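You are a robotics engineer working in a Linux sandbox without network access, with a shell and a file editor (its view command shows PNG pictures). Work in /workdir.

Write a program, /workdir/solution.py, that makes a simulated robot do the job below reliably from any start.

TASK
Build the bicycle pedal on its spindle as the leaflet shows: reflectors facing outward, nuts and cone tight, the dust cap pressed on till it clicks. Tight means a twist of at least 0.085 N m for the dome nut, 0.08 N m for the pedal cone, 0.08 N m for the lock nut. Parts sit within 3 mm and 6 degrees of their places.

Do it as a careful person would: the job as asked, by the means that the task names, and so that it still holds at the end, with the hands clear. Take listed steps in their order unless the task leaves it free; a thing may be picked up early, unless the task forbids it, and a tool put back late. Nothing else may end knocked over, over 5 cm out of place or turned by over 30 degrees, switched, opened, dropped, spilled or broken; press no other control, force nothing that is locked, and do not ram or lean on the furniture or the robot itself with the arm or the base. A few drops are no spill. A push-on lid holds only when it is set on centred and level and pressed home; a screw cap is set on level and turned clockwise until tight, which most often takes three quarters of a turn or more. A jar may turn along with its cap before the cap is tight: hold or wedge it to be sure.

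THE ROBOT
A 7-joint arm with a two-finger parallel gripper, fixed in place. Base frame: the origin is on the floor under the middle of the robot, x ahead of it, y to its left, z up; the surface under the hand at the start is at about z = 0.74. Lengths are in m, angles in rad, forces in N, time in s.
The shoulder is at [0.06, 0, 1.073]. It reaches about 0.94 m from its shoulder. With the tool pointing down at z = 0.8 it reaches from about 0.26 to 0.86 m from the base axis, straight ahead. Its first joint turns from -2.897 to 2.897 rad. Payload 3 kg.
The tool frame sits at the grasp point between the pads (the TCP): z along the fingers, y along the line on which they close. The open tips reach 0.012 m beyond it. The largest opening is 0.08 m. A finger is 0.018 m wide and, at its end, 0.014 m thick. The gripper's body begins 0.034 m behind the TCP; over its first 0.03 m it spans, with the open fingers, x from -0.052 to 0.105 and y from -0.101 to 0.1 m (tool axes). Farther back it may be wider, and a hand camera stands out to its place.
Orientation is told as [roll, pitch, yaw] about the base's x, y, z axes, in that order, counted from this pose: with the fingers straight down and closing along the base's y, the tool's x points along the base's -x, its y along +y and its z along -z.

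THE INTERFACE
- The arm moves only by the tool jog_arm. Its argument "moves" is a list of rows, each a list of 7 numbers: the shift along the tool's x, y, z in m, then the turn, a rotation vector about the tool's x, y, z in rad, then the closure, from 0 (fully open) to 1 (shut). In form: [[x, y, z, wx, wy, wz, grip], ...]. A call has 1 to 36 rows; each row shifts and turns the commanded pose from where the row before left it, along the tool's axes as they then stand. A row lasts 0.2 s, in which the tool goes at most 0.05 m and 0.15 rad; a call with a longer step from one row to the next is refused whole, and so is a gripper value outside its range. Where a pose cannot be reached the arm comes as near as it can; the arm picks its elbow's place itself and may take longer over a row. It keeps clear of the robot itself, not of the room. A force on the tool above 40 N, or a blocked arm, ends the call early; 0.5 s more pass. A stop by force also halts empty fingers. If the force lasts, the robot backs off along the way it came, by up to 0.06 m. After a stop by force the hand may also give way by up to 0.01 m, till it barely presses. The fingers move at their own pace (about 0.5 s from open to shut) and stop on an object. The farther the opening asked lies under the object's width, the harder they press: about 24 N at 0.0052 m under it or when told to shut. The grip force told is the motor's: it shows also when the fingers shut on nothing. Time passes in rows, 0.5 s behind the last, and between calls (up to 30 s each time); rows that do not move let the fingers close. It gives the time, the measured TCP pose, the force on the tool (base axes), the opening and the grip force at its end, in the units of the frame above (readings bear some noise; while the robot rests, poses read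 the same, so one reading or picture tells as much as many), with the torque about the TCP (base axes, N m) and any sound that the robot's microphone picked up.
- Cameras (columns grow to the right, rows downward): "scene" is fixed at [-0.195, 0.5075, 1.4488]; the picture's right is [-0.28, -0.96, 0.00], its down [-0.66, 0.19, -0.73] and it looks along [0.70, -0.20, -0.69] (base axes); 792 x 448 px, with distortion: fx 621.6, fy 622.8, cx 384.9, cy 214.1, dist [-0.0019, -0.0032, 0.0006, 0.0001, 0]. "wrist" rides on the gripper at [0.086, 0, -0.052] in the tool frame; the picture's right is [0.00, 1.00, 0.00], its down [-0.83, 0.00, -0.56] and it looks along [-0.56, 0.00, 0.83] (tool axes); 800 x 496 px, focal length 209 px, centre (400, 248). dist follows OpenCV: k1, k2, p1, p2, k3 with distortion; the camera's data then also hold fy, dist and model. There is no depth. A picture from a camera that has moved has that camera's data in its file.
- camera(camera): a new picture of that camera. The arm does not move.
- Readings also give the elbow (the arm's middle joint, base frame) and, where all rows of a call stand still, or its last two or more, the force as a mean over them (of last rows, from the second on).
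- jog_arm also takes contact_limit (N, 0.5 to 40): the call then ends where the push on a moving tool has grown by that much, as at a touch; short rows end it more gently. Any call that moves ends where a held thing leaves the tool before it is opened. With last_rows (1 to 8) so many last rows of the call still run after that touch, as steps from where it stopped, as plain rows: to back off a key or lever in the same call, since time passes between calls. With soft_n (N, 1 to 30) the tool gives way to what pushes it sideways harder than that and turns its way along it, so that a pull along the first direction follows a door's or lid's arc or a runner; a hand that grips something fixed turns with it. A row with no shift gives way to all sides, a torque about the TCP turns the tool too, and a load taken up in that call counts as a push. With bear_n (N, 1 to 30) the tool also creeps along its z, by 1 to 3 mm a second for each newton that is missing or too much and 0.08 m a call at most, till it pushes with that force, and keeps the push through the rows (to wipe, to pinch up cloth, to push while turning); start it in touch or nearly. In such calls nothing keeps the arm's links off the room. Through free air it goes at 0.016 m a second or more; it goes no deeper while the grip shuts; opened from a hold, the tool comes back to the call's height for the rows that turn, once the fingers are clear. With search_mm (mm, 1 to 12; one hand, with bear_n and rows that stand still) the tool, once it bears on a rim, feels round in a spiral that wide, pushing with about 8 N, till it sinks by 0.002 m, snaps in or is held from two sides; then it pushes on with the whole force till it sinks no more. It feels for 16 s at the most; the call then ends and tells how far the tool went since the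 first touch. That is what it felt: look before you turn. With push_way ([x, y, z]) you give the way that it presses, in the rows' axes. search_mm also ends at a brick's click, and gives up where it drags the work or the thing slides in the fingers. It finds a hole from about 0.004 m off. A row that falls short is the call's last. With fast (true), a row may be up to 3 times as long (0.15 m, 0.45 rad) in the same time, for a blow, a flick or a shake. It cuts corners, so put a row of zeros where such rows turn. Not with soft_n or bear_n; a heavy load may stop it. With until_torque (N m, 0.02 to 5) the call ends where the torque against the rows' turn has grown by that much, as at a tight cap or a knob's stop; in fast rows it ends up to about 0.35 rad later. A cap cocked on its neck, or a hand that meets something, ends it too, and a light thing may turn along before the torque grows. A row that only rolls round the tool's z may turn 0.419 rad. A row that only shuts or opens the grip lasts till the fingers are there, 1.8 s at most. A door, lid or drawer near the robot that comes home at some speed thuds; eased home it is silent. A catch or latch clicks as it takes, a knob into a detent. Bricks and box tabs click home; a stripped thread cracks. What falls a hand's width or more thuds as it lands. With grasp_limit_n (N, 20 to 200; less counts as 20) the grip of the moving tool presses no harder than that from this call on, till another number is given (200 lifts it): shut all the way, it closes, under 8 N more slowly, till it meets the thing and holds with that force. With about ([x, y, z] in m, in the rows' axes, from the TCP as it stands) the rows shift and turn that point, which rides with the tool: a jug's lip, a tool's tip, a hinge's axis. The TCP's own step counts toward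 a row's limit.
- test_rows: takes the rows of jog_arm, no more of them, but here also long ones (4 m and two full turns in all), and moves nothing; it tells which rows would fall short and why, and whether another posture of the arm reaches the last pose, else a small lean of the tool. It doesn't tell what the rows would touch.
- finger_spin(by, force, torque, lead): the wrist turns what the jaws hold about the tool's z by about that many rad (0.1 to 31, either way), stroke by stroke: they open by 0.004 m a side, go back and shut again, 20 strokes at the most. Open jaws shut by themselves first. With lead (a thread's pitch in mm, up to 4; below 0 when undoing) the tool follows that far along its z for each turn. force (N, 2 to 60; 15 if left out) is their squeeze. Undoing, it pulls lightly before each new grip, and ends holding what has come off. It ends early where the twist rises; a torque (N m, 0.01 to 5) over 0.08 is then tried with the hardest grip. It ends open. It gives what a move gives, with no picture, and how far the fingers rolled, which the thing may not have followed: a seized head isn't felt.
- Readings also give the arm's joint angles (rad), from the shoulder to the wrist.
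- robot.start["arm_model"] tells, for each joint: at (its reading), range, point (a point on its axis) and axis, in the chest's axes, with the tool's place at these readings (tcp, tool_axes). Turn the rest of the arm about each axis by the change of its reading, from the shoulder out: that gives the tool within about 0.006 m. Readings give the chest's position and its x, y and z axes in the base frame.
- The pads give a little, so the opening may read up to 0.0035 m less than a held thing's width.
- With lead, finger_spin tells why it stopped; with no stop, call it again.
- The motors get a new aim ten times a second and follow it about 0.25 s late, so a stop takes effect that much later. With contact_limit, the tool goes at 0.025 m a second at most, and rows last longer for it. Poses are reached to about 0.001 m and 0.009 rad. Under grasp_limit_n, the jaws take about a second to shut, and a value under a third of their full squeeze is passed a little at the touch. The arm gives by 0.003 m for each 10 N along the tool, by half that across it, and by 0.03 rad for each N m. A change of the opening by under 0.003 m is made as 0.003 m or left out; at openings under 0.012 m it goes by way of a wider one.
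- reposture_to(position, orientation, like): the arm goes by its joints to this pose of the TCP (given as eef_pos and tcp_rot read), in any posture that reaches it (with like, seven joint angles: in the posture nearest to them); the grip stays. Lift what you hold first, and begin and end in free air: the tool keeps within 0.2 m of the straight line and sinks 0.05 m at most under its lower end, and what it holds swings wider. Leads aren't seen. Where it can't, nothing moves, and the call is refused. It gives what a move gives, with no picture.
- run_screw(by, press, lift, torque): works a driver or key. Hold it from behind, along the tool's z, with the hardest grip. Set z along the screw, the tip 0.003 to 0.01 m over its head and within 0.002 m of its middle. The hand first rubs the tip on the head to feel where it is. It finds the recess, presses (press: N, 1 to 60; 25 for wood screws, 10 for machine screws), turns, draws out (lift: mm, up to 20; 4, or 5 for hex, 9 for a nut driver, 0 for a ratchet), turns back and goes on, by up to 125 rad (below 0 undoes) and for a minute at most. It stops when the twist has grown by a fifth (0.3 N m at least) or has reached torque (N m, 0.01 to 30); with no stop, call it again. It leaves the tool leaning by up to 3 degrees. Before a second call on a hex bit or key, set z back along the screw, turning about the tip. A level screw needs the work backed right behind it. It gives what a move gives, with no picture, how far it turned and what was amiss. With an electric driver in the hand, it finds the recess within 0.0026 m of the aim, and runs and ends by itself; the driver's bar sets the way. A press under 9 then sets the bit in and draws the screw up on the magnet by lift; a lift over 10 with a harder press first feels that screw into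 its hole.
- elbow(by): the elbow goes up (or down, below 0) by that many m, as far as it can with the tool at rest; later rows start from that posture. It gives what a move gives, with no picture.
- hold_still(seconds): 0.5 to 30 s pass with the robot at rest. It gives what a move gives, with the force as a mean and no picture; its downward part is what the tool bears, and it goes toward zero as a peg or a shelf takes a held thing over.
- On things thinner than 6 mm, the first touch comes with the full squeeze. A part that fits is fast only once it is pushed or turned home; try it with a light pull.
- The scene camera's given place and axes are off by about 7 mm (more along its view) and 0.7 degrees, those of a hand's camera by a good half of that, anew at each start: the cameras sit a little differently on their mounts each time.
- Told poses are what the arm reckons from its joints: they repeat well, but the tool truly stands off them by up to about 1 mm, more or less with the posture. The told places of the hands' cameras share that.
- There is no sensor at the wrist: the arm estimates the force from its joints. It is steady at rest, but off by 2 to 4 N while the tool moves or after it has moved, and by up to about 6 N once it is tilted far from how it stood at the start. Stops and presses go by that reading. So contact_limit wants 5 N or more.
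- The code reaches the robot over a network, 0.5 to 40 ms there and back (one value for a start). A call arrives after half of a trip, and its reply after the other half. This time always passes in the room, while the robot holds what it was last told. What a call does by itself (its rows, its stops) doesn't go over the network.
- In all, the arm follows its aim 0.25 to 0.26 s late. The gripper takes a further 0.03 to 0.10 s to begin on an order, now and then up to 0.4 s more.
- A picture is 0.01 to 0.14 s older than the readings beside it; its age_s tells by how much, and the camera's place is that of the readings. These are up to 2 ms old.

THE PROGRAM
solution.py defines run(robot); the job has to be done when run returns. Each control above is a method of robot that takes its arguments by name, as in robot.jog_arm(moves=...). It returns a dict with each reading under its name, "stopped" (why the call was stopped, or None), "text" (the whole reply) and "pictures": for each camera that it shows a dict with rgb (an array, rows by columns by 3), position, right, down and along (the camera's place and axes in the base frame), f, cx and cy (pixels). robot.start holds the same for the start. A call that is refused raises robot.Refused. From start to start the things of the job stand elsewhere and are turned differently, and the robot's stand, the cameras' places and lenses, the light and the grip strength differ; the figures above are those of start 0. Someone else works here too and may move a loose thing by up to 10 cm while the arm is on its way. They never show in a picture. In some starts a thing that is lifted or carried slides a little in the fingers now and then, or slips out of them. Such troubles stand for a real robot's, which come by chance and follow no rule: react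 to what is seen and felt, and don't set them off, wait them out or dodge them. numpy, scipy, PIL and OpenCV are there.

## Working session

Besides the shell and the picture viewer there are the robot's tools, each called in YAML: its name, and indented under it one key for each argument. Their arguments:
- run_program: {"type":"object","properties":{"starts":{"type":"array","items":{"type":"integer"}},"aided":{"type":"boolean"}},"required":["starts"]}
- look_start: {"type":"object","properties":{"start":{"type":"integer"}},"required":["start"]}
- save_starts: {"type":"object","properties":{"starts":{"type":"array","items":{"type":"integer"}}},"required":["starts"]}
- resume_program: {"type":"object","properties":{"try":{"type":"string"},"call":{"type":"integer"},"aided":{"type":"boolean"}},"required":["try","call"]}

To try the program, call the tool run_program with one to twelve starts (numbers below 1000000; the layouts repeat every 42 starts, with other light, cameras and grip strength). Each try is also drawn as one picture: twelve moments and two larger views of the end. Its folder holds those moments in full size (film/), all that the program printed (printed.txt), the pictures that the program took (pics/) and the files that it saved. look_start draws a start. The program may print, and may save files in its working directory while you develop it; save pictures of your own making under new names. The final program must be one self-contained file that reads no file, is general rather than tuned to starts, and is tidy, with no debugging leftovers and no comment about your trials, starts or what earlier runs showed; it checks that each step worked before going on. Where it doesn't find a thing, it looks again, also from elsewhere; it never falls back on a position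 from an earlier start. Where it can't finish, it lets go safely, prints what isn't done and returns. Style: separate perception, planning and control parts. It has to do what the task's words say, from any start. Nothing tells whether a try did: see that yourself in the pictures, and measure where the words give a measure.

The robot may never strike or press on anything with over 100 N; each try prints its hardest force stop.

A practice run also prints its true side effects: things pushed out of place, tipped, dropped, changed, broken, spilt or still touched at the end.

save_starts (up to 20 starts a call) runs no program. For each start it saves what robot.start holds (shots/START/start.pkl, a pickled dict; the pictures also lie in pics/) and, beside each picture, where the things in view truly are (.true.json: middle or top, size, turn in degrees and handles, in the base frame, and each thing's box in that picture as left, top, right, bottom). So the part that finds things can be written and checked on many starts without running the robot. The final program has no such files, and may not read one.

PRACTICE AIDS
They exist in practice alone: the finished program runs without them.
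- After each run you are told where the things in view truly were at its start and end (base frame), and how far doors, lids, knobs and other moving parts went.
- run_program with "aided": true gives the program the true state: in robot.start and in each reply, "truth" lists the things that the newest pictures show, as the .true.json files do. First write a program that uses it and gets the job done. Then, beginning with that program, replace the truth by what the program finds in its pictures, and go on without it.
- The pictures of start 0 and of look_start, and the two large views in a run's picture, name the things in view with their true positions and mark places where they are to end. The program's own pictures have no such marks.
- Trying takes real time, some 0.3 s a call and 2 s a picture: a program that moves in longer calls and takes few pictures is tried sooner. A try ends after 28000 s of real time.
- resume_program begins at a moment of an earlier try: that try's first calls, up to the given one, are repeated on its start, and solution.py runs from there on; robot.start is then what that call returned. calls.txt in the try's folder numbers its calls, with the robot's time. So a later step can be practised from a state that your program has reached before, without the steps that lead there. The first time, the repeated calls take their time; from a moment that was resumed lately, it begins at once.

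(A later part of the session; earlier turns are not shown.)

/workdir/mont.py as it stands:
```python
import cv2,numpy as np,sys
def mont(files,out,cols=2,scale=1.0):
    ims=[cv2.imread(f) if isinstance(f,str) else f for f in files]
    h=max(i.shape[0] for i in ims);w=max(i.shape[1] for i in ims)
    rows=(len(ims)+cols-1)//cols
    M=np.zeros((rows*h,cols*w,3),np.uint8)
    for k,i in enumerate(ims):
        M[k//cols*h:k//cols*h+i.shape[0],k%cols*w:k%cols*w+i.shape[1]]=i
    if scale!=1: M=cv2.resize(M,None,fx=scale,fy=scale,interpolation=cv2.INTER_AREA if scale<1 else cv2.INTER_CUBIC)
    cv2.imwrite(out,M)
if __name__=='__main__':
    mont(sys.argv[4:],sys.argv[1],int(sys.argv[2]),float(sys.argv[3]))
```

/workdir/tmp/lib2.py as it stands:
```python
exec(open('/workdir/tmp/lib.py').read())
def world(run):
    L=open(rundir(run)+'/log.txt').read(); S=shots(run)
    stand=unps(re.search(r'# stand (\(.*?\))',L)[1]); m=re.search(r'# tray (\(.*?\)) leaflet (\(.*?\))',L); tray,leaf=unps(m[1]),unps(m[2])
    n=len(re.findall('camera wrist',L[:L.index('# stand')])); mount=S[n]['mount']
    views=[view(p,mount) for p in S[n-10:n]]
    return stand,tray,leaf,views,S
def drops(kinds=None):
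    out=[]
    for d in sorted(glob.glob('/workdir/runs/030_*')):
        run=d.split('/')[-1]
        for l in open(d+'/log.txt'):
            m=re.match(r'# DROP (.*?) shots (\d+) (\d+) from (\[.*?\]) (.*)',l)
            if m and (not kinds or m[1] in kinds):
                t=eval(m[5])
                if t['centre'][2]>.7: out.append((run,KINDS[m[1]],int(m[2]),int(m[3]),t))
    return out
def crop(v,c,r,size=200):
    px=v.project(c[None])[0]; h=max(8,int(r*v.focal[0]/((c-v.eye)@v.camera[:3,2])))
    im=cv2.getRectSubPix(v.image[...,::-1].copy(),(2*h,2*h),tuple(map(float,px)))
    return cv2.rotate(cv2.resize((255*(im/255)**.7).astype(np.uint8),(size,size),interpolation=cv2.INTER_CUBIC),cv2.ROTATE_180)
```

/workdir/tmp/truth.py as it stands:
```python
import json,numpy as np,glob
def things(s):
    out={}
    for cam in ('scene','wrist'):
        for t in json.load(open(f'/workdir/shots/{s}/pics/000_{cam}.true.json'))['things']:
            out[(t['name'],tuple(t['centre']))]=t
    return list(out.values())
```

View /workdir/tmp/m1.png

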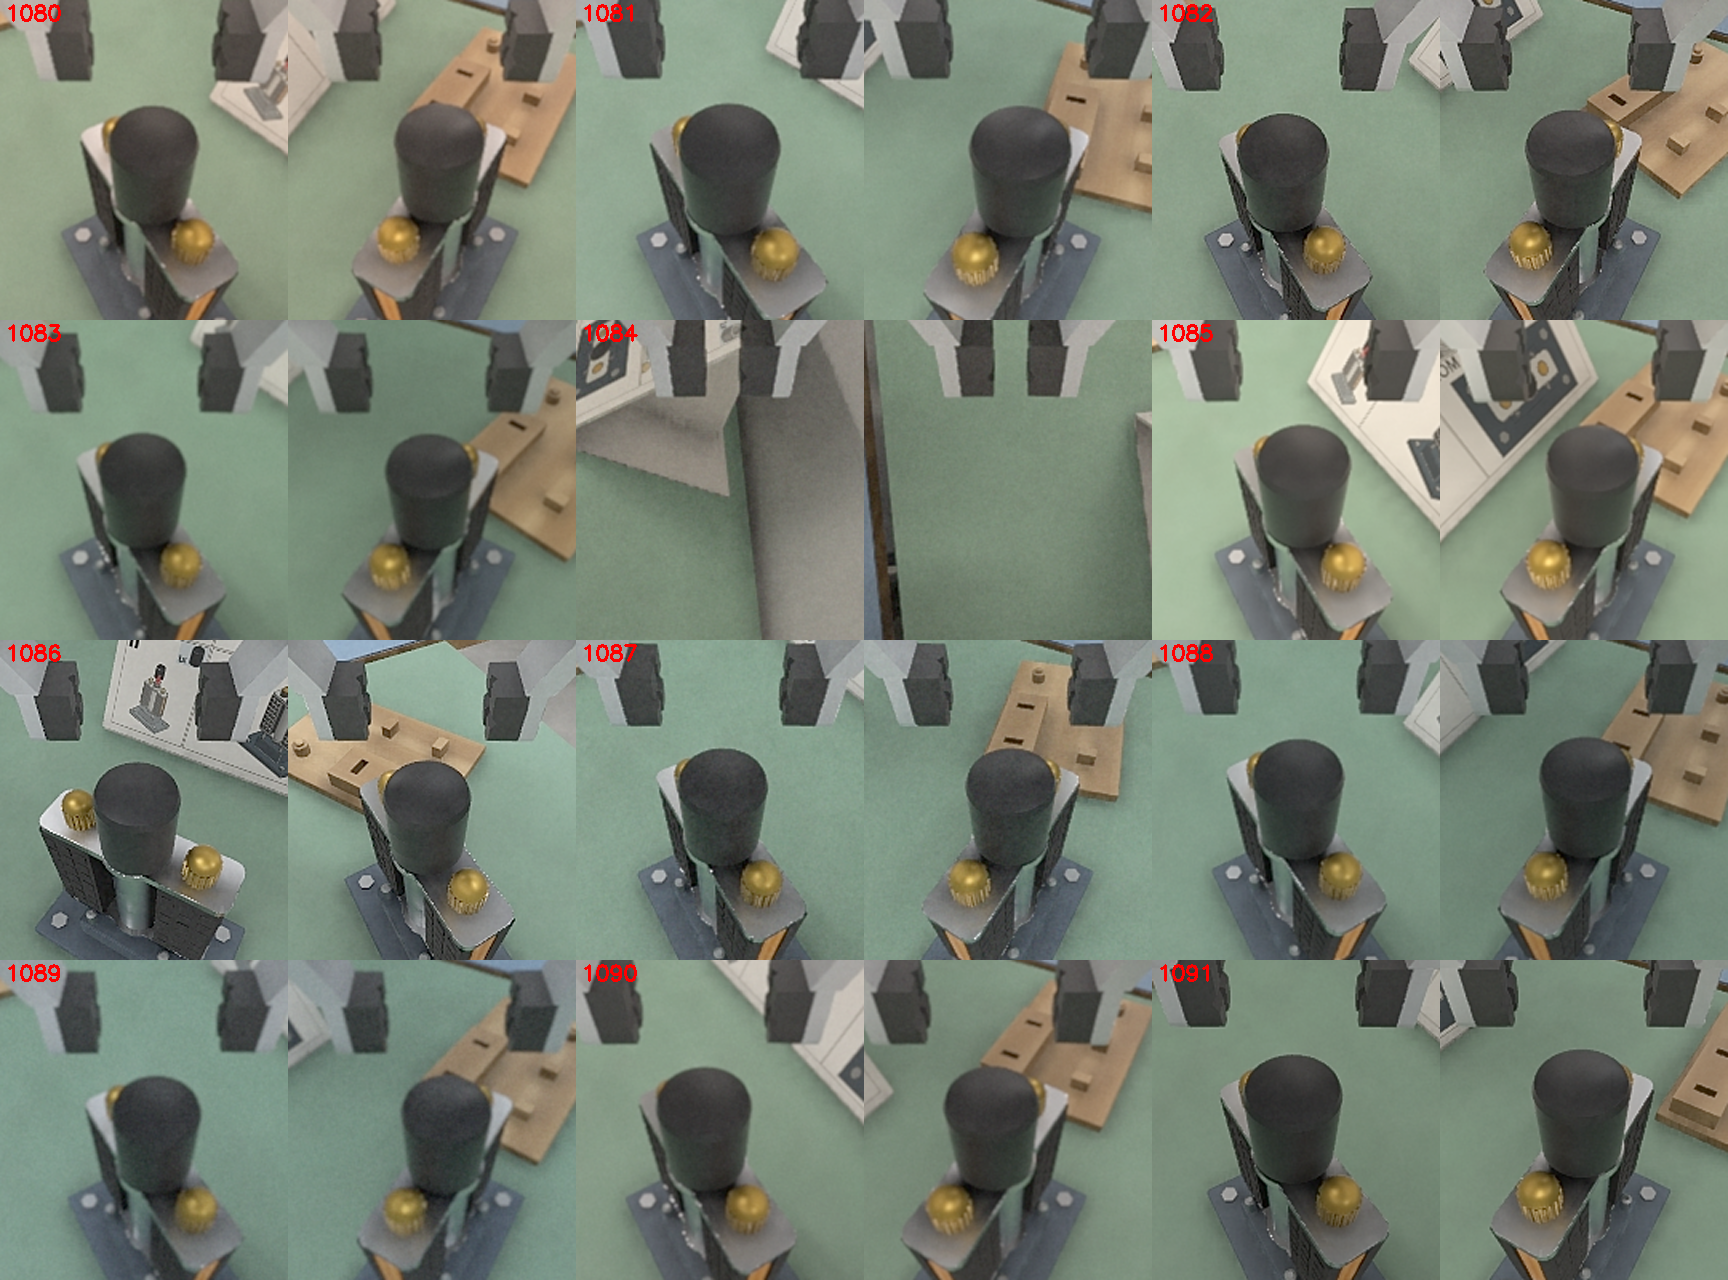

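View /workdir/runs/053_start1084/film.png

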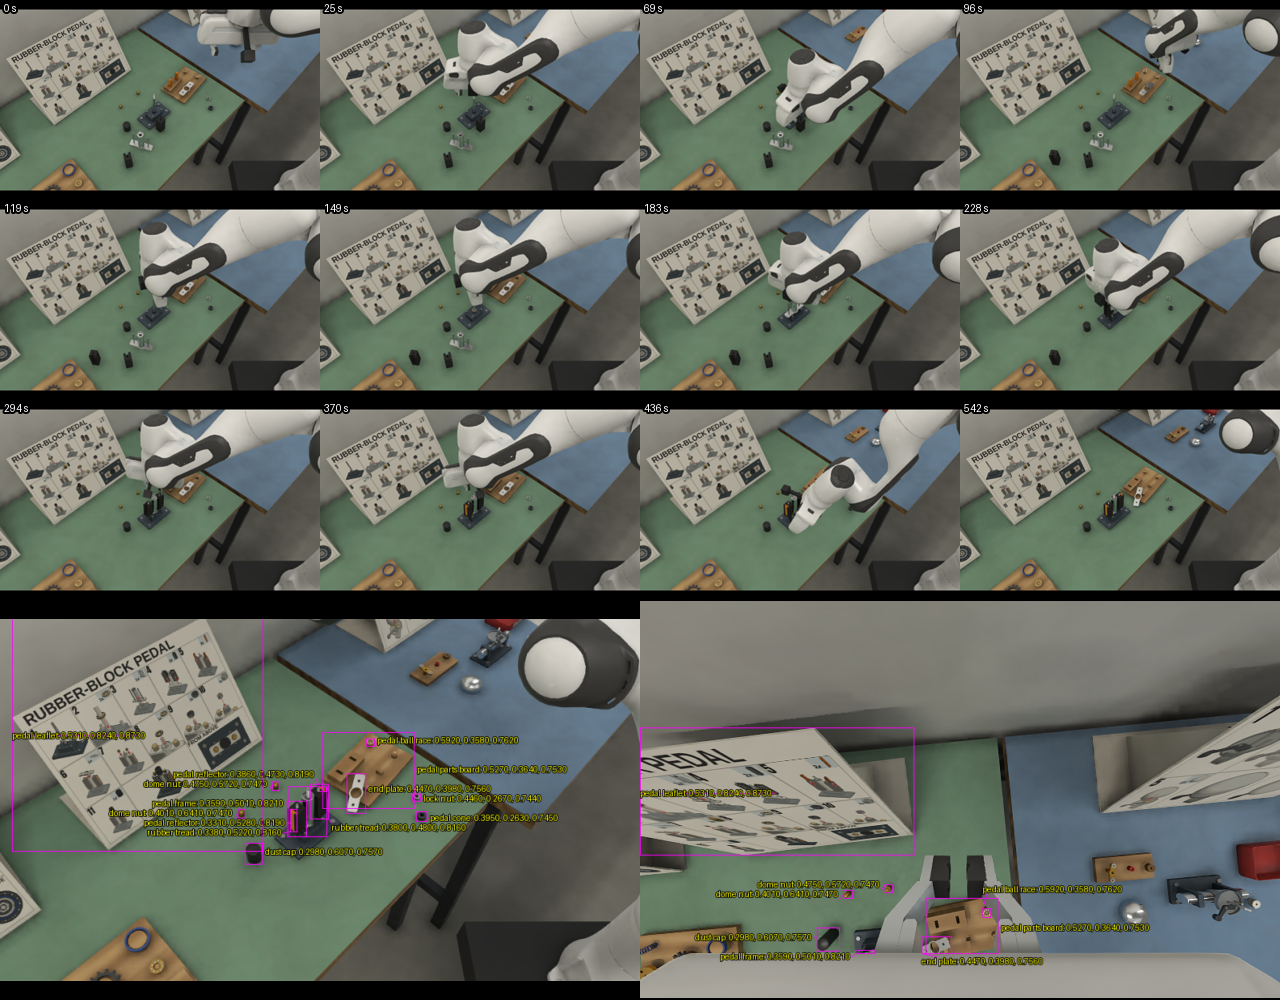

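```bash
cd /workdir; cat src/c_search.py
```

```text
TABLE_RGB = np.array([101, 130, 110], np.float32)
SOFTNESS = (0.05, 0.05, 0.12)
# Ranges of redness, yellowness and brightness, in a picture that is balanced on the green of the table.
COLOURS = {
    "table": [((-0.34, -0.14), (0.07, 0.27), (0.4, 1.7))],
    "steel": [((-0.11, 0.07), (-0.07, 0.11), (0.76, 9))],
    "black": [((-0.25, 0.15), (-0.07, 0.25), (-1, 0.38)), ((-0.11, 0.08), (-0.06, 0.11), (-1, 0.8))],
    "dark steel": [((-0.25, 0.15), (-0.07, 0.25), (-1, 0.42)), ((-0.11, 0.08), (-0.08, 0.11), (-1, 1.1))],
    "blue": [((-0.2, -0.03), (-0.28, -0.06), (0.2, 0.9))],
    "wood": [((0.13, 0.37), (0.16, 0.44), (0.35, 1.7))],
    "brass": [((-0.08, 0.33), (0.4, 1.0), (0.2, 9))],
    "speckled": [((-0.06, 0.22), (0.03, 0.6), (0.5, 9))],
    "orange": [((0.38, 1.5), (0.3, 1.2), (0.2, 9))],
}


def table_rgb(views):
    pixels = np.concatenate([view.image[::3, ::3].reshape(-1, 3) for view in views])
    red, green, blue = (pixels + np.float32(4)).T
    greenish = pixels[(green > 1.13 * red) & (green > 1.1 * blue)]
    return np.median(greenish, axis=0).astype(np.float32) if len(greenish) > 100 else TABLE_RGB


def specks(image):
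    """How surely each pixel lies at a pale spot that is too small for a short line to fit into (0 to 1)."""
    blue, diagonal = blurred(image[..., 2], 0.7), np.eye(5, dtype=np.uint8)
    lines = np.ones((1, 7), np.uint8), np.ones((7, 1), np.uint8), diagonal, diagonal[::-1].copy()
    plain = np.max([cv2.morphologyEx(blue, cv2.MORPH_OPEN, line) for line in lines], axis=0)
    return ((cv2.dilate((blue - plain) / (plain + 20), np.ones((3, 3))) - 0.05) / 0.07).clip(0, 1)


def colour_map(image, colour):
    """How surely each pixel of a balanced picture has that colour (0 to 1)."""
    most = 1
    if colour == "speckled":    # the balls and the cage of a race blend to the colour of wood, which has no specks
        image, most = blurred(image, 1.2), specks(image)
    red, green, blue = cv2.split(image)
    level = (red + green + blue) / 3
    features = (red - green) / (level + 12), (green - blue) / (level + 12), level / float(TABLE_RGB.mean())
    return np.max([np.min([np.minimum(value - low, high - value) / soft + 0.5
                           for value, (low, high), soft in zip(features, ranges, SOFTNESS)], axis=0)
                   for ranges in COLOURS[colour]], axis=0).clip(0, most)


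def grid(centre, radius, step):
    span = np.arange(-radius, radius + step / 2, step)
    return np.stack([*np.meshgrid(span, span, indexing="ij"), np.zeros((len(span),) * 2)], -1) + centre


def blurred(level, spread):
    return cv2.GaussianBlur(level, (0, 0), spread)


def peaks(points, level, least):
    found = (level == cv2.dilate(level, np.ones((7, 7)))) & (level > least)
    return points[found][np.argsort(-level[found])]


class Evidence:
    """Views that are asked together which colour a point in the room has. Screens are left out of them."""

    def __init__(self, views, screens=()):
        self.views = views
        self.clear = [1 - view.silhouettes(screens) for view in views]
        self.gains = {mounted: TABLE_RGB / table_rgb([view for view in views if bool(view.hand) == mounted])
                      for mounted in {bool(view.hand) for view in views}}
        self.maps = {}

    def readings(self, colour, points):
        """For each view, how surely a table of points has the colour, and how well the view shows them."""
        if colour not in self.maps:
            maps = (colour_map(view.image * self.gains[bool(view.hand)], colour) for view in self.views)
            self.maps[colour] = [np.dstack([255 * sure * clear, 255 * clear]).astype(np.uint8)
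                                 for sure, clear in zip(maps, self.clear)]
        points = points.astype(np.float32)
        for view, layers in zip(self.views, self.maps[colour]):
            local = cv2.transform(points, inv(view.camera)[:3])
            depth = local[..., 2].clip(min=1)
            columns, rows = (local[..., i] / depth * float(view.focal[i]) + float(view.centre[i]) for i in (0, 1))
            sure, shown = cv2.split(cv2.remap(layers, columns, rows, cv2.INTER_LINEAR) / np.float32(255))
            yield sure, shown, float(view.focal[0]) / depth.clip(min=150)

    def share(self, colour, points):
        """The share of the views that show the points in the colour; sharper views count more."""
        total, weight = 0, 0.05
        for sure, shown, sharpness in self.readings(colour, points):
            total, weight = total + sure * sharpness, weight + shown * sharpness
        return total / weight

    def ever(self, colour, points):
        """How surely any one view shows the points in the colour."""
        return np.max([sure * (sharpness > 0.3) for sure, _, sharpness in self.readings(colour, points)], axis=0)

    def patches(self, colour, points, least):
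        """Those points of a grid where a patch some four steps wide has the colour, the surest first."""
        return peaks(points, blurred(self.share(colour, points) ** 2, 1.2), least)

    def match(self, pattern, poses):
        """How well a pattern of (points, colour, weight) fits at each of the poses."""
        return sum(weight * (self.share(colour, points @ poses[:, :3, :3].swapaxes(1, 2) + poses[:, None, :3, 3])
                             ** 2).mean(1) for points, colour, weight in pattern)

    def search(self, pattern, centre, radius, yaws, rounds=3):
        """The best upright pose of a pattern near centre, and its match."""
        yaws, step = np.array(yaws, float), radius / 3
        spread = np.ptp(yaws) / max(len(yaws) - 1, 1)
        for _ in range(rounds):
            places = grid(centre, radius, step).reshape(-1, 3)
            poses = np.repeat([turn(z=yaw) for yaw in yaws], len(places), axis=0)
            poses[:, :3, 3] = np.tile(places, (len(yaws), 1))
            scores = self.match(pattern, poses)
            best = poses[scores.argmax()]
            centre, radius, step, spread = best[:3, 3], step, step / 2, spread / 2
            yaws = np.unique(yaw_of(best) + spread * np.arange(-2, 3))
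        return best, scores.max()

    def tumble(self, pattern, pose, count=240):
        """The best pose of a pattern near a given one, however it may lean, and its match."""
        random, poses, middle = np.random.default_rng(0), pose[None], pattern[0][0].mean(0)
        for spread in 0.75 ** np.arange(9):
            steps = np.tile(np.eye(4), (count, 1, 1))
            steps[:, :3, :3] = Rotation.from_rotvec(random.normal(0, 0.3 * spread, (count, 3))).as_matrix()
            steps[:, :3, 3] = middle - steps[:, :3, :3] @ middle + random.normal(0, 6 * spread, (count, 3))
            poses = np.r_[poses, np.resize(poses, steps.shape) @ steps]
            scores = self.match(pattern, poses)
            poses = poses[np.argsort(-scores)[:12]]
        return poses[0], scores.max()


def probes(shape, pose, near, far, count=70, tops_only=False):
    """Points over the ground whose distance from a shape lies in a range; inside, it is below zero."""
    corners = carry(pose, shape.skeleton)
    low, high = corners.min(0) - max(far, 0), corners.max(0) + max(far, 0)
    points = np.random.default_rng(0).uniform(np.r_[low[:2], max(low[2], 0)], high, (40000, 3))
    distances = shape.distance(carry(inv(pose), points))
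    points = points[(distances > near) & (distances < far)]
    if tops_only:
        points = points[shape.distance(carry(inv(pose), points + [0, 0, 2.5])) > 0]
    return points[:count]


def rim(corners, margin, z=0.0, count=12):
    """Points round a rectangle, a margin outside it."""
    corners = corners + margin * np.sign(corners - corners.mean(0))
    points = np.concatenate([np.linspace(a, b, count, endpoint=False) for a, b in zip(corners, np.roll(corners, 1, 0))])
    return np.c_[points, np.full(len(points), z)]


def stand_pattern():
    return [(probes(STAND, np.eye(4), -2, -0.5, tops_only=True), "blue", 0.5), (rim(STAND_BASE, -5, 7), "blue", 0.5),
            (rim(STAND_BASE, 8), "blue", -1.0), (rim(STAND_BASE, 12), "table", 0.3)]


def tray_pattern():
    pattern = [(rim(TRAY_BOARD, -7, 9.5), "wood", 0.7), (rim(TRAY_BOARD, 8), "wood", -0.7)]
    for kind, place in TRAY_PLACES[2:]:
        pattern.append((probes(kind.shape, place, -9, -0.5, 30), kind.colour, 0.3))
    return pattern


def leaflet_pattern():
    across, up = np.meshgrid(np.linspace(-202, 202, 16), [0.03, 0.2, 0.5, 0.8, 0.97])
    sheet = np.c_[across.ravel(), 165 * up.ravel(), 265 * up.ravel()]
    front = np.c_[across[0], np.full(16, -10), np.zeros(16)]
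    sides = np.array([[222 * side, y, 0] for side in SIDES for y in (-10, 0, 10, 20)])
    return [(sheet, "steel", 0.3), (sheet[:16], "steel", 0.3), (sheet, "table", -1.0), (sheet[:16], "table", -0.5),
            (front, "table", 0.4), (sides, "table", 0.3)]


STAND_PATTERN, TRAY_PATTERN, LEAFLET_PATTERN = stand_pattern(), tray_pattern(), leaflet_pattern()


def on_table(point):
    return np.array([point[0], point[1], TABLE_Z])


def is_ground(shape, pose):
    """Whether other things can come to rest on this one."""
    return shape in (STAND, TRAY, PLATE) and pose[2, 3] < TABLE_Z + 30


def on_ground(points, things):
    """The points, set down on the table or on whichever of the things is ground."""
    points, tops = points * [1, 1, 0], np.full(points.shape[:-1], TABLE_Z)
    for shape, pose in things:
        if is_ground(shape, pose):
            tops = np.maximum(tops, -shape.first_hit(carry(inv(pose), points), -pose[2, :3]))
    return points + tops.clip(max=TABLE_Z + 28.6)[..., None] * [0, 0, 1]


def table_top(evidence, centre):
    """The table's top round centre, as a slab without the corners that lie beyond the arm's reach."""
    points = grid(on_table(centre), 650, 10)
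    green = (evidence.share("table", points) > 0.5) & (norm(points - on_table(SHOULDER), axis=-1) < 1000)
    labels = cv2.connectedComponents(cv2.morphologyEx(green.astype(np.uint8), cv2.MORPH_OPEN, np.ones((3, 3))))[1]
    largest = points[labels == 1 + np.bincount(labels[labels > 0] - 1).argmax()]
    return Shape().solid(cv2.convexHull(largest[:, :2].astype(np.float32))[:, 0].astype(float), 0, 2 * TABLE_Z)


def find_work(evidence, centre, radius, least):
    """The poses of the pedal's tray, within a radius of centre and with at least that match, and of its stand."""
    seeds = evidence.patches("wood", grid(on_table(centre) + [0, 0, 10], radius, 20), 0.1)[:8]
    boards = [evidence.search(TRAY_PATTERN, on_table(seed), 75, ALL_ROUND, 4)[0] for seed in seeds]
    middle = shift(*TRAY_BOARD.mean(0))     # only the parts on it tell which way round the board lies
    ways = [board @ middle @ turn(z=angle) @ inv(middle) for board in boards for angle in QUARTERS]
    tray, match = best_of(evidence.search(TRAY_PATTERN, way[:3, 3], 24, yaw_of(way) + np.arange(-2, 3) * 0.06, 4)
                          for way in ways)
    if match < least:
        return None
    seeds = evidence.patches("blue", grid(on_table(tray[:3, 3]) + [0, 0, 12], 330, 12.5), 0.05)[:5]
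    stand, match = best_of(evidence.search(STAND_PATTERN, on_table(seed), 30, ALL_ROUND[:12], 4) for seed in seeds)
    return (tray, stand) if match > 0.45 else None


def refined(evidence, pattern, pose):
    return evidence.search(pattern, pose[:3, 3], 12, yaw_of(pose) + np.arange(-2, 3) * 0.04)[0]


def follow_tray(tray, views):
    """The tray's pose: as it was, unless the views bear out another one much better."""
    rough = Evidence(views).search(TRAY_PATTERN, tray[:3, 3], 120, yaw_of(tray) + np.arange(-4, 5) * 0.15, 5)[0]
    poses = [fit_pose(TRAY, guess, views, ON_TABLE, COARSE) for guess in (tray, rough)]
    pose, score = best_of((pose, agreement(TRAY, pose, views)) for pose in poses)
    return pose if score > max(0.3, agreement(TRAY, tray, views) + 0.15) else tray


def best_leaflet(evidence, seeds, yaws):
    rough = [evidence.search(LEAFLET_PATTERN, seed, 60, yaws, 1) for seed in seeds.reshape(-1, 3)]
    return best_of(evidence.search(LEAFLET_PATTERN, pose[:3, 3], 45, yaw_of(pose) + np.arange(-2, 3) * 0.08, 4)
                   for pose, _ in sorted(rough, key=lambda pair: -pair[1])[:3])


def find_leaflet(evidence, stand):
    """The leaflet stands behind the work and faces the robot."""
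    yaws = bearing_of(stand[:3, 3]) - pi / 2 + np.arange(-9, 10) * pi / 18
    return best_leaflet(evidence, grid(stand[:3, 3], 280, 140), yaws)[0]


def other_leaflets(evidence, leaflet):
    """The poses of other kits' leaflets that stand on the same table, to either side of the pedal's."""
    yaws = yaw_of(leaflet) + np.arange(-3, 4) * 0.15
    found = (best_leaflet(evidence, carry(leaflet, grid([660 * side, 0, 0], 210, 140)), yaws) for side in SIDES)
    return [pose for pose, match in found if match > 0.75]


def own_points(kind, pose):
    """Points that have a part's colour from wherever they are seen. Upright steel faces only mirror the table."""
    points = probes(kind.shape, pose, -99, -0.8, 400, tops_only=kind.colour == "steel")
    return points[norm(carry(inv(pose), points)[:, :2], axis=1) > kind.bore][:70]


@lru_cache
def part_pattern(kind, rest):
    pose = kind.rests[rest]
    return [(own_points(kind, pose), kind.colour, 1.0), (probes(kind.shape, pose, 2, 5), kind.colour, -1.0)]


def surroundings(shape, pose, margin=9.0):
    """Points on the table a margin outside a shape's footprint."""
    footprint, ways = carry(pose, shape.skeleton)[:, :2], polygon(1, 32)
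    return np.c_[footprint[(ways @ footprint.T).argmax(1)] + margin * ways, np.full(32, TABLE_Z)]


def lowest(shape, pose):
    return carry(pose, shape.skeleton)[:, 2].min()


def highest(shape, pose):
    return carry(pose, shape.skeleton)[:, 2].max()


def lookalikes(kind, pose):
    """The poses in which a part fills about the same room, beginning with the given one."""
    middle = shift(*kind.shape.middle)
    spins = QUARTERS[::1 if kind is TREAD_KIND else 2] if kind.period == 2 * pi else (0,)
    poses = [pose @ middle @ turn(z=spin) @ inv(middle) for spin in spins]
    poses += [overturned(kind, other) for other in poses if kind.two_ended]
    return [shift(z=lowest(kind.shape, pose) - lowest(kind.shape, other)) @ other for other in poses]


def overturned(kind, pose):
    return pose @ shift(*kind.shape.middle) @ turn(x=pi) @ shift(*-kind.shape.middle)


@lru_cache
def ways_down(kind):
    """The directions, in a part's own axes, that may point down when it rests on level ground."""
    rests = [*kind.rests, *(overturned(kind, rest) for rest in kind.rests if kind.reversible)]
    return np.array([-(pose @ turn(z=spin))[2, :3] for rest in rests for pose in lookalikes(kind, rest)
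                     for spin in np.arange(0, 2 * pi - 0.01, kind.period or 0.05)])


def laid_flat(kind, pose, things):
    """The nearest pose in which a part rests on level ground."""
    down, shape = -pose[2, :3], kind.shape
    way = ways_down(kind)[(ways_down(kind) @ down).argmax()]
    axis = np.cross(way, down)
    swing = axis * np.arctan2(norm(axis), way @ down) / max(norm(axis), 1e-9)
    flat = pose @ shift(*shape.middle) @ turn(*swing) @ shift(*-shape.middle)
    return shift(z=on_ground(carry(flat, [shape.middle]), things)[0, 2] - lowest(shape, flat)) @ flat


def hollowness(kind, pose, views, screens):
    """Above zero if the views show a part's hollows where they should be, below zero if they show plain faces.

    A hollow is darker than the face beside it, or much lighter where the table shows through it.
    """
    local, total, weight = np.reshape(kind.hollows, (-1, 3)), 0.0, 4.0
    for view in views if len(local) else ():
        pixels = view.project(carry(pose, local))
        shown = view.frames(pixels) & ~kind.shape.hides(local, carry(inv(pose), view.eye))
        shown &= ~view.blocked(carry(pose, local), screens)
        level = sum(cv2.remap(view.image, (pixels + offset)[None].astype(np.float32), None, cv2.INTER_LINEAR)[0].mean(1)
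                    for offset in polygon(0.7, 4)) + 10
        darker = (level[1::2] - level[::2]) / (level[1::2] + level[::2])
        distinct = shown[::2] * shown[1::2] * (norm(pixels[::2] - pixels[1::2], axis=1) / 4).clip(max=1)
        total += distinct @ (np.maximum(darker, -darker - 0.15).clip(0, 0.3) - 0.13)
        weight += distinct.sum()
    return 2 * total / weight


def settle(kind, guesses, views, screens, restarts=ROUND_ABOUT):
    """The pose of a resting part that the nearest views bear out best, and its agreement with them.

    A part that is thought to be upright has to look much better upside down before that is believed.
    """
    def bonus(pose):
        faith = 0.12 if tilt_of(guesses[0]) < 0.5 else 0.03
        return hollowness(kind, pose, views, screens) + faith * (pose[:3, 2] @ guesses[0][:3, 2] > 0)

    marks = carry(guesses[0], [kind.shape.middle * [1, 1, level] for level in ((1, 0.3, 1.7) if kind.tall else (1,))])
    views = [view for view in views if view.frames(view.project(marks[0]), 8) and not all(view.blocked(marks, screens))]
    views = sorted(views, key=lambda view: norm(view.eye - marks[0]))[:4]
    if not views:
        return guesses[0], 0.0
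    fit = partial(best_fit, kind.shape, views=views, things=screens, restarts=restarts, bonus=bonus,
                  pivot=shift(*kind.shape.middle))
    if abs(guesses[0][2, 2]) > 0.999:
        level = ON_TABLE * [1, 1, 1, 1, 1, 1 if kind.period else 1e-4]
        return fit(guesses, sigma=[5, 5, 0.02, 0.01, 0.01, 0.15] if kind is REFLECTOR_KIND else level)
    pose, score = fit(guesses, sigma=[20, 20, 1.0, 0.05, 0.05, 0.5])
    flat = laid_flat(kind, pose, screens)
    change = norm(carry(flat, kind.shape.skeleton) - carry(pose, kind.shape.skeleton), axis=1).max()
    if change > min(8, 0.6 * kind.shape.radius) or any(gap_between(kind.shape, flat, *thing) < -2 for thing in screens):
        return pose, score
    flat, flat_score = fit([flat], sigma=ON_TABLE)
    note('  flat %.2f free %.2f' % (flat_score, score))  #D
    return (flat, flat_score) if flat_score > score - 0.12 else (pose, score)


def search_near(evidence, kind, rest, seed):
    """Where a part's pattern fits best, resting in that way on the level of the seed; and its match."""
    period = kind.period if rest == 0 else 2 * pi
    footprint = norm(carry(kind.rests[rest], kind.shape.skeleton)[:, :2], axis=1).max()
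    yaws = np.arange(0, period - 0.01, pi / 12) if period else [0]
    return evidence.search(part_pattern(kind, rest), seed, 0.8 * footprint, yaws, 4)


def standing_sightings(evidence, kind, seeds, screens):
    """(pose, merit) of whatever may be a part of that kind, upright on the bare table."""
    for seed in seeds:
        pose, match = search_near(evidence, kind, 0, on_table(seed))
        around = surroundings(kind.shape, pose)
        covered = np.any([shape.distance(carry(inv(at), around + [0, 0, 2])) < 5 for shape, at in screens], axis=0)
        bare = np.maximum(evidence.ever("table", around[None])[0], covered).mean()
        if match > 0.2 and bare > 0.55:
            guesses = [guess for guess in lookalikes(kind, pose) if tilt_of(guess) < 1]
            pose, score = settle(kind, guesses, evidence.views, screens, ROUND_ABOUT[::3])
            yield pose, match + score - 0.6 * (1 - bare)


def find_parts(views, parts, centre, table, screens):
    """Gives each of the loose parts the best sighting of its kind, if there is a convincing one."""
    evidence, found = Evidence(views, screens), []
    for kind in dict.fromkeys(part.kind for part in parts if part.lost):
        seeds = evidence.patches(kind.colour, grid(on_table(centre) + [0, 0, 5], 520, 3), 0.1)
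        if len(seeds):
            bare = evidence.share("table", seeds[:, None] + np.c_[polygon(32, 16), [-5] * 16]).mean(1)
            seeds = seeds[(bare > 0.25) & (table.distance(seeds) < 0)]
        found += [(kind, *sighting) for sighting in standing_sightings(evidence, kind, seeds, screens)]
    taken = []
    for kind, pose, merit in sorted(found, key=lambda sighting: -sighting[2]):
        part = next((part for part in parts if part.lost and part.kind is kind), None)
        middle = carry(pose, kind.shape.middle)
        if merit > CONVINCING and part and all(shape.distance(carry(inv(at), middle)) > 4 for shape, at in taken):
            part.pose, part.lost = pose, False
            taken.append((kind.shape, pose))
            note('found', kind.name, ps(pose), '%.2f' % merit)  #D


def fresh_patches(evidence, earlier, kind, ground, table):
    """Places over a grid on the ground where a part's colour shows that was not there earlier, the surest first."""
    levels = [evidence.share(kind.colour, points) ** 2 * (1 - earlier.share(kind.colour, points))
              for points in (ground + [0, 0, 4], ground + [0, 0, 18])]
    level = np.max([blurred(level, kind.width / 12) - 1.5 * blurred(level, kind.width / 3) for level in levels], axis=0)
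    return peaks(ground, level * (table.distance(ground) < 5), 0.03)


def can_rest(kind, pose, things):
    """Whether a part could stay in a pose: about flat on the ground, or leaning on something and held up from below."""
    shape, flat = kind.shape, laid_flat(kind, pose, things)
    if norm(rotvec(inv(flat) @ pose)) < 0.35 and abs(lowest(shape, flat) - lowest(shape, pose)) < 6:
        return True
    gaps, sunk = (np.array([gap_between(shape, at, *thing) for thing in things]) for at in (pose, shift(z=-6) @ pose))
    height = lowest(shape, pose) - TABLE_Z
    return min(height, *gaps) > -4 and any(gaps < 6) and (height < 6 or any(sunk < gaps.clip(max=2) - 1.5))


def stray_sightings(evidence, earlier, kind, seeds, table, screens):
    """(pose, merit) of whatever may be a part of that kind, fallen anyhow. What was there earlier does not count."""
    def fresh(rest, pose, match):
        return match - max(0, earlier.match(part_pattern(kind, rest), pose[None])[0]), rest, pose

    def best_distinct(options):
        kept = []
        for match, rest, pose in sorted(options, key=lambda option: -option[0]):
            distinct = all(rest != other or norm((pose - at)[:2, 3]) > 8 for _, other, at in kept)
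            if distinct and match > 0.1 and table.distance(pose[:3, 3]) < 0:
                kept.append((match, rest, pose))
        return kept[:5]

    level = [fresh(rest, *search_near(evidence, kind, rest, seed)) for seed in seeds for rest in range(len(kind.rests))]
    leaning = [fresh(rest, *evidence.tumble(part_pattern(kind, rest), pose)) for _, rest, pose in level]
    for options, doubt in ((level, 0), (leaning, 0.12)):
        for match, rest, pose in best_distinct(options):
            spins = np.arange(6 if rest and kind.shape.radius < 30 else 1) * pi / 6
            guesses = [guess for spin in spins for guess in lookalikes(kind, pose @ turn(z=spin) @ kind.rests[rest])]
            pose, score = settle(kind, guesses, evidence.views, screens, ROUND_ABOUT[::3])
            note('  lead', kind.name, rest, doubt, carry(pose, kind.shape.middle).round(), 'tilt %.0f %.2f %.2f' % (np.degrees(tilt_of(pose)), match, score), can_rest(kind, pose, screens))  #D
            merit = match + score - doubt - 0.3 * (not can_rest(kind, pose, screens))
            yield overturned(kind, pose) if kind.reversible and pose[2, 2] < 0 else pose, merit


def stowed_sighting(part, tray, views, screens):
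    """The pose of a part if it is at its place in the tray, and the merit of that. A fair match there is no chance."""
    pose, score = settle(part.kind, [tray @ part.place], views, screens)
    merit = score + Evidence(views).match(part_pattern(part.kind, 0), pose[None])[0]
    return pose, merit + 0.4 * (merit > 0.7)


SEEN, SEATED, SHARP = 0.42, 0.6, 0.66           # of agreements; the last is the stand's in sharp pictures
LIKELY, CONVINCING, CERTAIN = 0.6, 0.85, 1.1    # of merits
FRAME_PLAY = np.array([0.7, 0.7, 0.3, 0.008, 0.008, 0.04])


def hold_at_rest(kind, pose, view, screens):
    """The pose, in the tool frame, of a part that the jaws have just closed on, centred and perhaps squared."""
    axis = kind.shape.middle * [0, 0, 1]
    centred = view.tool @ shift(y=-pinch(kind.shape, inv(view.tool) @ pose)[1]) @ inv(view.tool) @ pose
    guesses = [centred]
    if kind.period and abs(pose[2, 2]) > 0.95:
        askew = wrap(heading_of(view.tool) - yaw_of(pose), pi / 3 if kind is LOCK_NUT_KIND else pi / 2)
        guesses.append(centred @ turn(z=askew * np.sign(pose[2, 2])))
        if kind is TREAD_KIND and abs(askew) < 0.1:     # black between black pads, it shows less well than before
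            note('  at rest: off [0 0] change [0 0 0] [0 0 0] 0')  #D
            return inv(view.tool) @ centred
    axes = turn(z=heading_of(view.tool))[:3, :3]
    rocking = 0.02 if kind is REFLECTOR_KIND and pose[2, 2] > 0.95 else 0.002
    sigma = [1.5, 0.3, 0.02, 0.005, rocking, 0.1 if kind.period else 1e-4]
    seen, score = best_fit(kind.shape, guesses, [view], sigma, screens, np.outer(np.arange(-5, 6), axes[:, 0]),
                           axes=axes, pivot=shift(*axis))
    seen = seen if score > 0.3 else guesses[-1]
    note('  at rest: off', (inv(view.tool) @ pose)[:2, 3].round(1), 'change', (inv(view.tool) @ (seen - centred))[:3, 3].round(2), np.degrees(rotvec(seen @ inv(centred))).round(1), '%.2f' % score)  #D
    return inv(view.tool) @ seen


def hold_in_flight(kind, hold, view, screens):
    """The hold anew: in the fingers a part may slide down, and a long, smooth one may swing between them."""
    swings = kind in (FRAME_KIND, REFLECTOR_KIND, PLATE_KIND)
    sigma = [0.15 + 2 * abs(view.tool[2, 0]), 0.15, 2.0, 0.005, 0.03 if swings else 0.002, 0.04 if swings else 1e-4]
    guesses = [view.tool @ shift(z=4 + slide) @ turn(y=swing) @ shift(z=-4) @ hold
               for slide in np.arange(0, 9, 1.5) for swing in ((0, -0.1, 0.1) if swings else (0,))]
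    how = dict(things=screens, axes=view.tool[:3, :3], pivot=shift(*carry(inv(hold), [0, 0, 4])))
    kept = fit_pose(kind.shape, view.tool @ hold, [view], sigma, **how)
    seen, score = best_fit(kind.shape, guesses, [view], sigma, **how)
    seen = seen if score > agreement(kind.shape, kept, [view], screens) + 0.04 else kept
    note('  in flight: change', (inv(view.tool) @ seen - hold)[:3, 3].round(2), np.degrees(rotvec(inv(view.tool) @ seen @ inv(hold))).round(1), '%.2f %.2f <- %.2f' % (score, agreement(kind.shape, kept, [view]), agreement(kind.shape, view.tool @ hold, [view])))  #D
    return inv(view.tool) @ seen


def colour_shares(evidence, colour, points, screens=()):
    """For each view, the share of those points that are in plain sight which have the colour."""
    shares = []
    for view, (sure, _, _) in zip(evidence.views, evidence.readings(colour, points[None])):
        free = ~view.blocked(points, screens)
        shares.append(sure[0] @ free / max(free.sum(), 5))
    return np.array(shares)


def fit_seated_reflector(seat, evidence):
    """Little of a reflector shows in its slot, so the colour over the slot tells how high it stands."""
    top = np.array([[x, y, 57.5] for x in (0, 1.5, 3) for y in (-3, 0, 3)])
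    shares = np.array([colour_shares(evidence, "orange", carry(seat, top + [0, 0, rise])) for rise in range(30)])
    note('  orange', shares[0].round(2), np.round(shares.min(1)[:14:2], 2))  #D
    rise = max(0, np.argmax(np.r_[shares.min(1), 0] < 0.5) - 9)
    return seat @ shift(z=rise), 1.3 * np.sqrt(np.sort(shares[0])[-2:].prod())


def fit_seated(kind, seat, views, screens):
    """The pose of a part that is in its seat, or askew or stuck over it; and how surely it is there (0 to 1)."""
    def colouring(pose):
        return colour_shares(evidence, kind.colour, carry(pose, points), screens)

    evidence, points = Evidence(views), own_points(kind, np.eye(4))
    if kind is REFLECTOR_KIND:
        return fit_seated_reflector(seat, evidence)
    if kind is RACE_KIND:       # the next part takes it along, so anywhere well down the spindle will do
        rises = np.arange(0, TABLE_Z + SPINDLE_TIP - seat[2, 3] - 15, 3)
        return seat, min(1, 4 * max(colouring(seat @ shift(z=rise)).min() for rise in rises))
    spins = {TREAD_KIND: np.arange(-4, 5) * 0.14, LOCK_NUT_KIND: np.arange(4) * pi / 12}.get(kind, (0,))
    sigma = [0.4, 0.4, 1.0, 0.005, 0.005, 0.08 if kind.period else 1e-4]
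    fit = partial(best_fit, kind.shape, views=views, sigma=sigma, things=screens)
    down = fit([seat @ turn(z=spin) for spin in spins])
    stuck = fit([seat @ upright(0, 0, rise, spin) for rise in np.arange(2, 13, 2) for spin in spins[::2]])
    pose, score = stuck if stuck[1] > down[1] + 0.05 else down
    note('  edges %.2f %.2f' % (down[1], stuck[1]), colouring(pose).round(2))  #D
    return pose, (score + min(1, colouring(pose).mean() / 0.7)) / 2
```

```bash
cd /workdir; cat tmp/lib3.py; sed -n 235,262p runs/053_start1084/calls.txt; ls runs/053_start1084/pics | tail -64 | tr '\n' ' '
```

```text
exec(open('/workdir/tmp/lib2.py').read())
def log(run): return open(rundir(run)+'/log.txt').read()
def shop_of(run):
    stand,tray,leaf,views,S=world(run); L=log(run)
    shop=Workshop(None); shop.stand,shop.tray,shop.leaflet=stand,tray,leaf
    shop.evidence=Evidence(views); shop.table=table_top(shop.evidence,stand[:3,3])
    shop.parts=[Part(k,tray@p,p,stowed=True) for k,p in TRAY_PLACES]+[Part(KINDS[m[1]],unps(m[2])) for m in re.finditer(r'# found (.*?) (\(.*?\))',L)][:8]
    shop.background=Evidence(views,shop.obstacles()[3:])
    return shop,S
def events(run,pat):
    """(last shots, match) for each log line matching"""
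    cur=[]
    for l in log(run).split('\n'):
        m=re.search(r'camera wrist shot (\d+)',l)
        if m: cur.append(int(m[1]))
        m=re.search(pat,l)
        if m: yield cur[-3:],m
def arr(t): return np.array(list(map(float,t.split())))
def topmap(things,centre,r=200,sc=1.5,extra=()):
    im=np.full((int(2*r*sc),)*2+(3,),255,np.uint8)
    def px(p): return ((np.c_[-(p[:,1]-centre[1]),-(p[:,0]-centre[0])]+r)*sc).astype(np.int32)
    for lst,col in ((things,(90,90,90)),(extra,(0,0,255))):
        for sh,P in lst:
            for c in sh.corners: cv2.polylines(im,[cv2.convexHull(px(carry(P,c)))],True,col,1)
    cv2.rectangle(im,(0,0),im.shape[:2],(0,0,0),1); return im
235 406.8 s test_rows
236 410.3 s jog_arm
237 410.4 s camera
238 410.4 s test_rows
239 414.0 s jog_arm
240 414.0 s camera
241 418.4 s test_rows
242 425.4 s jog_arm
243 425.4 s camera
244 425.5 s test_rows
245 430.1 s jog_arm
246 431.1 s elbow
247 431.1 s camera
248 431.2 s test_rows
249 435.8 s jog_arm
250 437.1 s elbow
251 437.1 s camera
252 448.4 s jog_arm
253 449.8 s elbow
254 449.9 s camera
255 452.4 s jog_arm
256 453.7 s elbow
257 453.7 s camera
258 454.2 s test_rows
259 458.4 s jog_arm
260 458.4 s camera
261 458.5 s test_rows
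262 462.1 s jog_arm
252_wrist.json 252_wrist.png 254_wrist.json 254_wrist.png 257_wrist.json 257_wrist.png 264_wrist.json 264_wrist.png 266_wrist.json 266_wrist.png 269_wrist.json 269_wrist.png 273_wrist.json 273_wrist.png 276_wrist.json 276_wrist.png 279_wrist.json 279_wrist.png 283_wrist.json 283_wrist.png 288_wrist.json 288_wrist.png 291_wrist.json 291_wrist.png 294_wrist.json 294_wrist.png 297_wrist.json 297_wrist.png 301_wrist.json 301_wrist.png 304_wrist.json 304_wrist.png 307_wrist.json 307_wrist.png 312_wrist.json 312_wrist.png 316_wrist.json 316_wrist.png 320_wrist.json 320_wrist.png 324_wrist.json 324_wrist.png 327_wrist.json 327_wrist.png 331_wrist.json 331_wrist.png 335_wrist.json 335_wrist.png 338_wrist.json 338_wrist.png 341_wrist.json 341_wrist.png 345_wrist.json 345_wrist.png 348_wrist.json 348_wrist.png 351_wrist.json 351_wrist.png 355_wrist.json 355_wrist.png 358_wrist.json 358_wrist.png 361_wrist.json 361_wrist.png 
```

```bash
cd /workdir; cat tmp/lib2.py; cat tmp/lib.py 2>/dev/null | head -60; cat runs/053_start1084/pics/252_wrist.json; grep -n camera runs/053_start1084/calls.txt | tr '\n' ';' | sed 's/[0-9]*://g; s/ s camera//g'; ls runs/053_start1084/pics | grep png | tr '\n' ' '
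```

```text
exec(open('/workdir/tmp/lib.py').read())
def world(run):
    L=open(rundir(run)+'/log.txt').read(); S=shots(run)
    stand=unps(re.search(r'# stand (\(.*?\))',L)[1]); m=re.search(r'# tray (\(.*?\)) leaflet (\(.*?\))',L); tray,leaf=unps(m[1]),unps(m[2])
    n=len(re.findall('camera wrist',L[:L.index('# stand')])); mount=S[n]['mount']
    views=[view(p,mount) for p in S[n-10:n]]
    return stand,tray,leaf,views,S
def drops(kinds=None):
    out=[]
    for d in sorted(glob.glob('/workdir/runs/030_*')):
        run=d.split('/')[-1]
        for l in open(d+'/log.txt'):
            m=re.match(r'# DROP (.*?) shots (\d+) (\d+) from (\[.*?\]) (.*)',l)
            if m and (not kinds or m[1] in kinds):
                t=eval(m[5])
                if t['centre'][2]>.7: out.append((run,KINDS[m[1]],int(m[2]),int(m[3]),t))
    return out
def crop(v,c,r,size=200):
    px=v.project(c[None])[0]; h=max(8,int(r*v.focal[0]/((c-v.eye)@v.camera[:3,2])))
    im=cv2.getRectSubPix(v.image[...,::-1].copy(),(2*h,2*h),tuple(map(float,px)))
    return cv2.rotate(cv2.resize((255*(im/255)**.7).astype(np.uint8),(size,size),interpolation=cv2.INTER_CUBIC),cv2.ROTATE_180)
import sys,pickle,glob
sys.path.insert(0,'/workdir'); sys.path.insert(0,'/workdir/tmp')
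NOTES=[]
def note(*a): NOTES.append(' '.join(map(str,a)))
def tag(t): pass
for f in sorted(glob.glob('/workdir/src/*.py')): exec(open(f).read())
from mont import mont
from truth import things
D=np.radians
def start(s): return pickle.load(open(f'/workdir/shots/{s}/start.pkl','rb'))
def tool_of(r): return make_pose(Rotation.from_euler("xyz", r["tcp_rot"]).as_matrix() @ POINTING_DOWN[:3, :3], 1000*np.array(r['eef_pos']))
def ps(T): return '(%.2f %.2f %.2f yaw %.1f tilt %.1f %.1f)'%(*T[:3,3],np.degrees(yaw_of(T)),np.degrees(T[0,2]),np.degrees(T[1,2]))
MOUNT8=CAMERA_MOUNT@shift(.71,-.55,4.26)@turn(0,-.00113,-.0017)
def rundir(run): return sorted(glob.glob('/workdir/runs/'+run+'*'),key=len)[0]
class Shot(dict):
    def __missing__(s,k):
        if k!='rgb': raise KeyError(k)
        return cv2.imread(s['file'])[...,::-1].copy()
def shots(run):
    d=rundir(run); S=[Shot(p) for p in pickle.load(open(d+'/shots.pkl','rb'))]
    F=sorted(glob.glob(d+'/pics/*_wrist.png'),key=lambda f:int(f.split('/')[-1].split('_')[0]))
    for p,f in zip(S,F[len(F)-len(S):]): p['file']=f
    return S
def view(p,mount=None): return View(p,p.get('mount',MOUNT8) if mount is None else mount,1000*p['read']['finger_gap'])
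def overlay(v,items,sc=3,pad=25,box=None,label='',rot=True,occl=()):
    im=cv2.resize((255*(v.image[...,::-1]/255)**.75).astype(np.uint8),None,fx=sc,fy=sc,interpolation=cv2.INTER_CUBIC); allp=[]
    for sh,P in items:
        _,px,_=v.model_edges(sh,P,occl); allp.append(px)
        for q in (px+.5)*sc: cv2.circle(im,(int(q[0]),int(q[1])),1,(0,0,255),-1)
    allp=np.concatenate(allp)
    if box is None:
        if len(allp)==0: return np.zeros((20,20,3),np.uint8)
        box=np.r_[allp.min(0)-pad,allp.max(0)+pad].clip(0).astype(int)
    x0,y0,x1,y1=np.array(box)*sc; im=im[y0:y1,x0:x1]
    im=cv2.rotate(im,cv2.ROTATE_180) if rot else im.copy(); cv2.putText(im,label,(4,16),0,.55,(0,255,255),2); return im
import re
KINDS={k.name:k for k in (*LOOSE_KINDS,RACE_KIND,PLATE_KIND,REFLECTOR_KIND)}
def unps(t):
    x,y,z,yaw,a,b=map(float,re.findall(r'-?\d+\.\d+',t)[:6]); a,b=D(a),D(b); n=np.array([a,b,np.sqrt(max(0,1-a*a-b*b))])
    X=np.array([np.cos(D(yaw)),np.sin(D(yaw)),0]); X[2]=-(X@n)/max(n[2],1e-3); X/=norm(X)
    return make_pose(np.c_[X,np.cross(n,X),n],(x,y,z))
def picks(run):
    """(kind, pose on table, index of gripped shot, index of flight shot, confirm shots)"""
    out=[]; cur=None; conf=[]
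    for l in open(rundir(run)+'/log.txt'):
        m=re.search(r'camera wrist shot (\d+)',l)
        if m: shot=int(m[1])
        m=re.match(r'#  confirm (.*?) (\(.*\))',l)
        if m: kind,pose=KINDS[m[1]],unps(m[2]); conf=conf[-1:]+[shot]
        if 'at rest' in l: cur=[kind,pose,shot,None,conf]; out.append(cur)
        if 'in flight' in l and cur and cur[3] is None: cur[3]=shot
    return out
def sheet(ims,c):
    h,w=max(i.shape[0] for i in ims),max(i.shape[1] for i in ims)
    ims=[cv2.copyMakeBorder(i,0,h-i.shape[0],0,w-i.shape[1],0) for i in ims]; ims+=[np.zeros_like(ims[0])]*(-len(ims)%c)
    cv2.imwrite('/workdir/tmp/m1.png',np.vstack([np.hstack(ims[i:i+c]) for i in range(0,len(ims),c)]))
{"position": [0.5525, 0.3068, 0.9016], "right": [-0.6199, -0.7847, -0.0012], "down": [-0.6506, 0.5131, 0.5597], "along": [-0.4386, 0.3478, -0.8287], "f": 209.0, "cx": 400.0, "cy": 248.0, "age_s": 0.026}3 4.3;5 6.9;7 11.1;9 14.2;11 16.9;13 19.4;15 22.0;17 24.6;19 27.4;21 32.6;27 69.5;29 71.2;32 75.7;43 96.2;45 97.6;48 101.3;51 106.7;58 114.6;66 124.6;73 131.7;80 138.5;89 149.2;91 153.4;95 159.2;97 160.7;100 165.0;103 169.8;113 189.3;115 193.5;118 198.3;122 204.1;124 205.6;127 209.9;130 216.1;139 233.5;141 237.7;143 241.3;147 249.2;149 250.6;152 254.6;155 261.6;164 279.1;166 283.3;168 287.0;172 300.4;174 301.9;177 306.2;180 310.9;189 325.2;191 330.2;195 341.3;197 342.7;200 346.8;203 350.8;212 365.1;214 370.1;218 381.0;220 382.6;223 386.7;229 394.7;231 399.7;234 406.7;237 410.4;240 414.0;243 425.4;247 431.1;251 437.1;254 449.9;257 453.7;260 458.4;263 462.1;266 465.7;269 472.7;274 477.2;278 481.2;282 486.3;285 488.7;288 494.1;292 498.7;296 503.6;299 509.0;302 511.5;305 515.8;308 518.3;311 520.8;315 529.3;318 534.2;321 538.9;000_scene.png 000_wrist.png 003_wrist.png 006_wrist.png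 008_wrist.png 011_wrist.png 013_wrist.png 016_wrist.png 018_wrist.png 021_wrist.png 023_wrist.png 026_wrist.png 034_wrist.png 036_wrist.png 040_wrist.png 054_wrist.png 056_wrist.png 060_wrist.png 064_wrist.png 072_wrist.png 081_wrist.png 089_wrist.png 097_wrist.png 108_wrist.png 110_wrist.png 115_wrist.png 117_wrist.png 120_wrist.png 124_wrist.png 135_wrist.png 138_wrist.png 141_wrist.png 146_wrist.png 148_wrist.png 151_wrist.png 155_wrist.png 165_wrist.png 167_wrist.png 170_wrist.png 174_wrist.png 176_wrist.png 180_wrist.png 183_wrist.png 193_wrist.png 195_wrist.png 197_wrist.png 202_wrist.png 204_wrist.png 207_wrist.png 211_wrist.png 220_wrist.png 223_wrist.png 227_wrist.png 229_wrist.png 232_wrist.png 236_wrist.png 245_wrist.png 248_wrist.png 252_wrist.png 254_wrist.png 257_wrist.png 264_wrist.png 266_wrist.png 269_wrist.png 273_wrist.png 276_wrist.png 279_wrist.png 283_wrist.png 288_wrist.png 291_wrist.png 294_wrist.png 297_wrist.png 301_wrist.png 304_wrist.png 307_wrist.png 312_wrist.png 316_wrist.png 320_wrist.png 324_wrist.png 327_wrist.png 331_wrist.png 335_wrist.png 338_wrist.png 341_wrist.png 345_wrist.png 348_wrist.png 351_wrist.png 355_wrist.png 358_wrist.png 361_wrist.png 
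```

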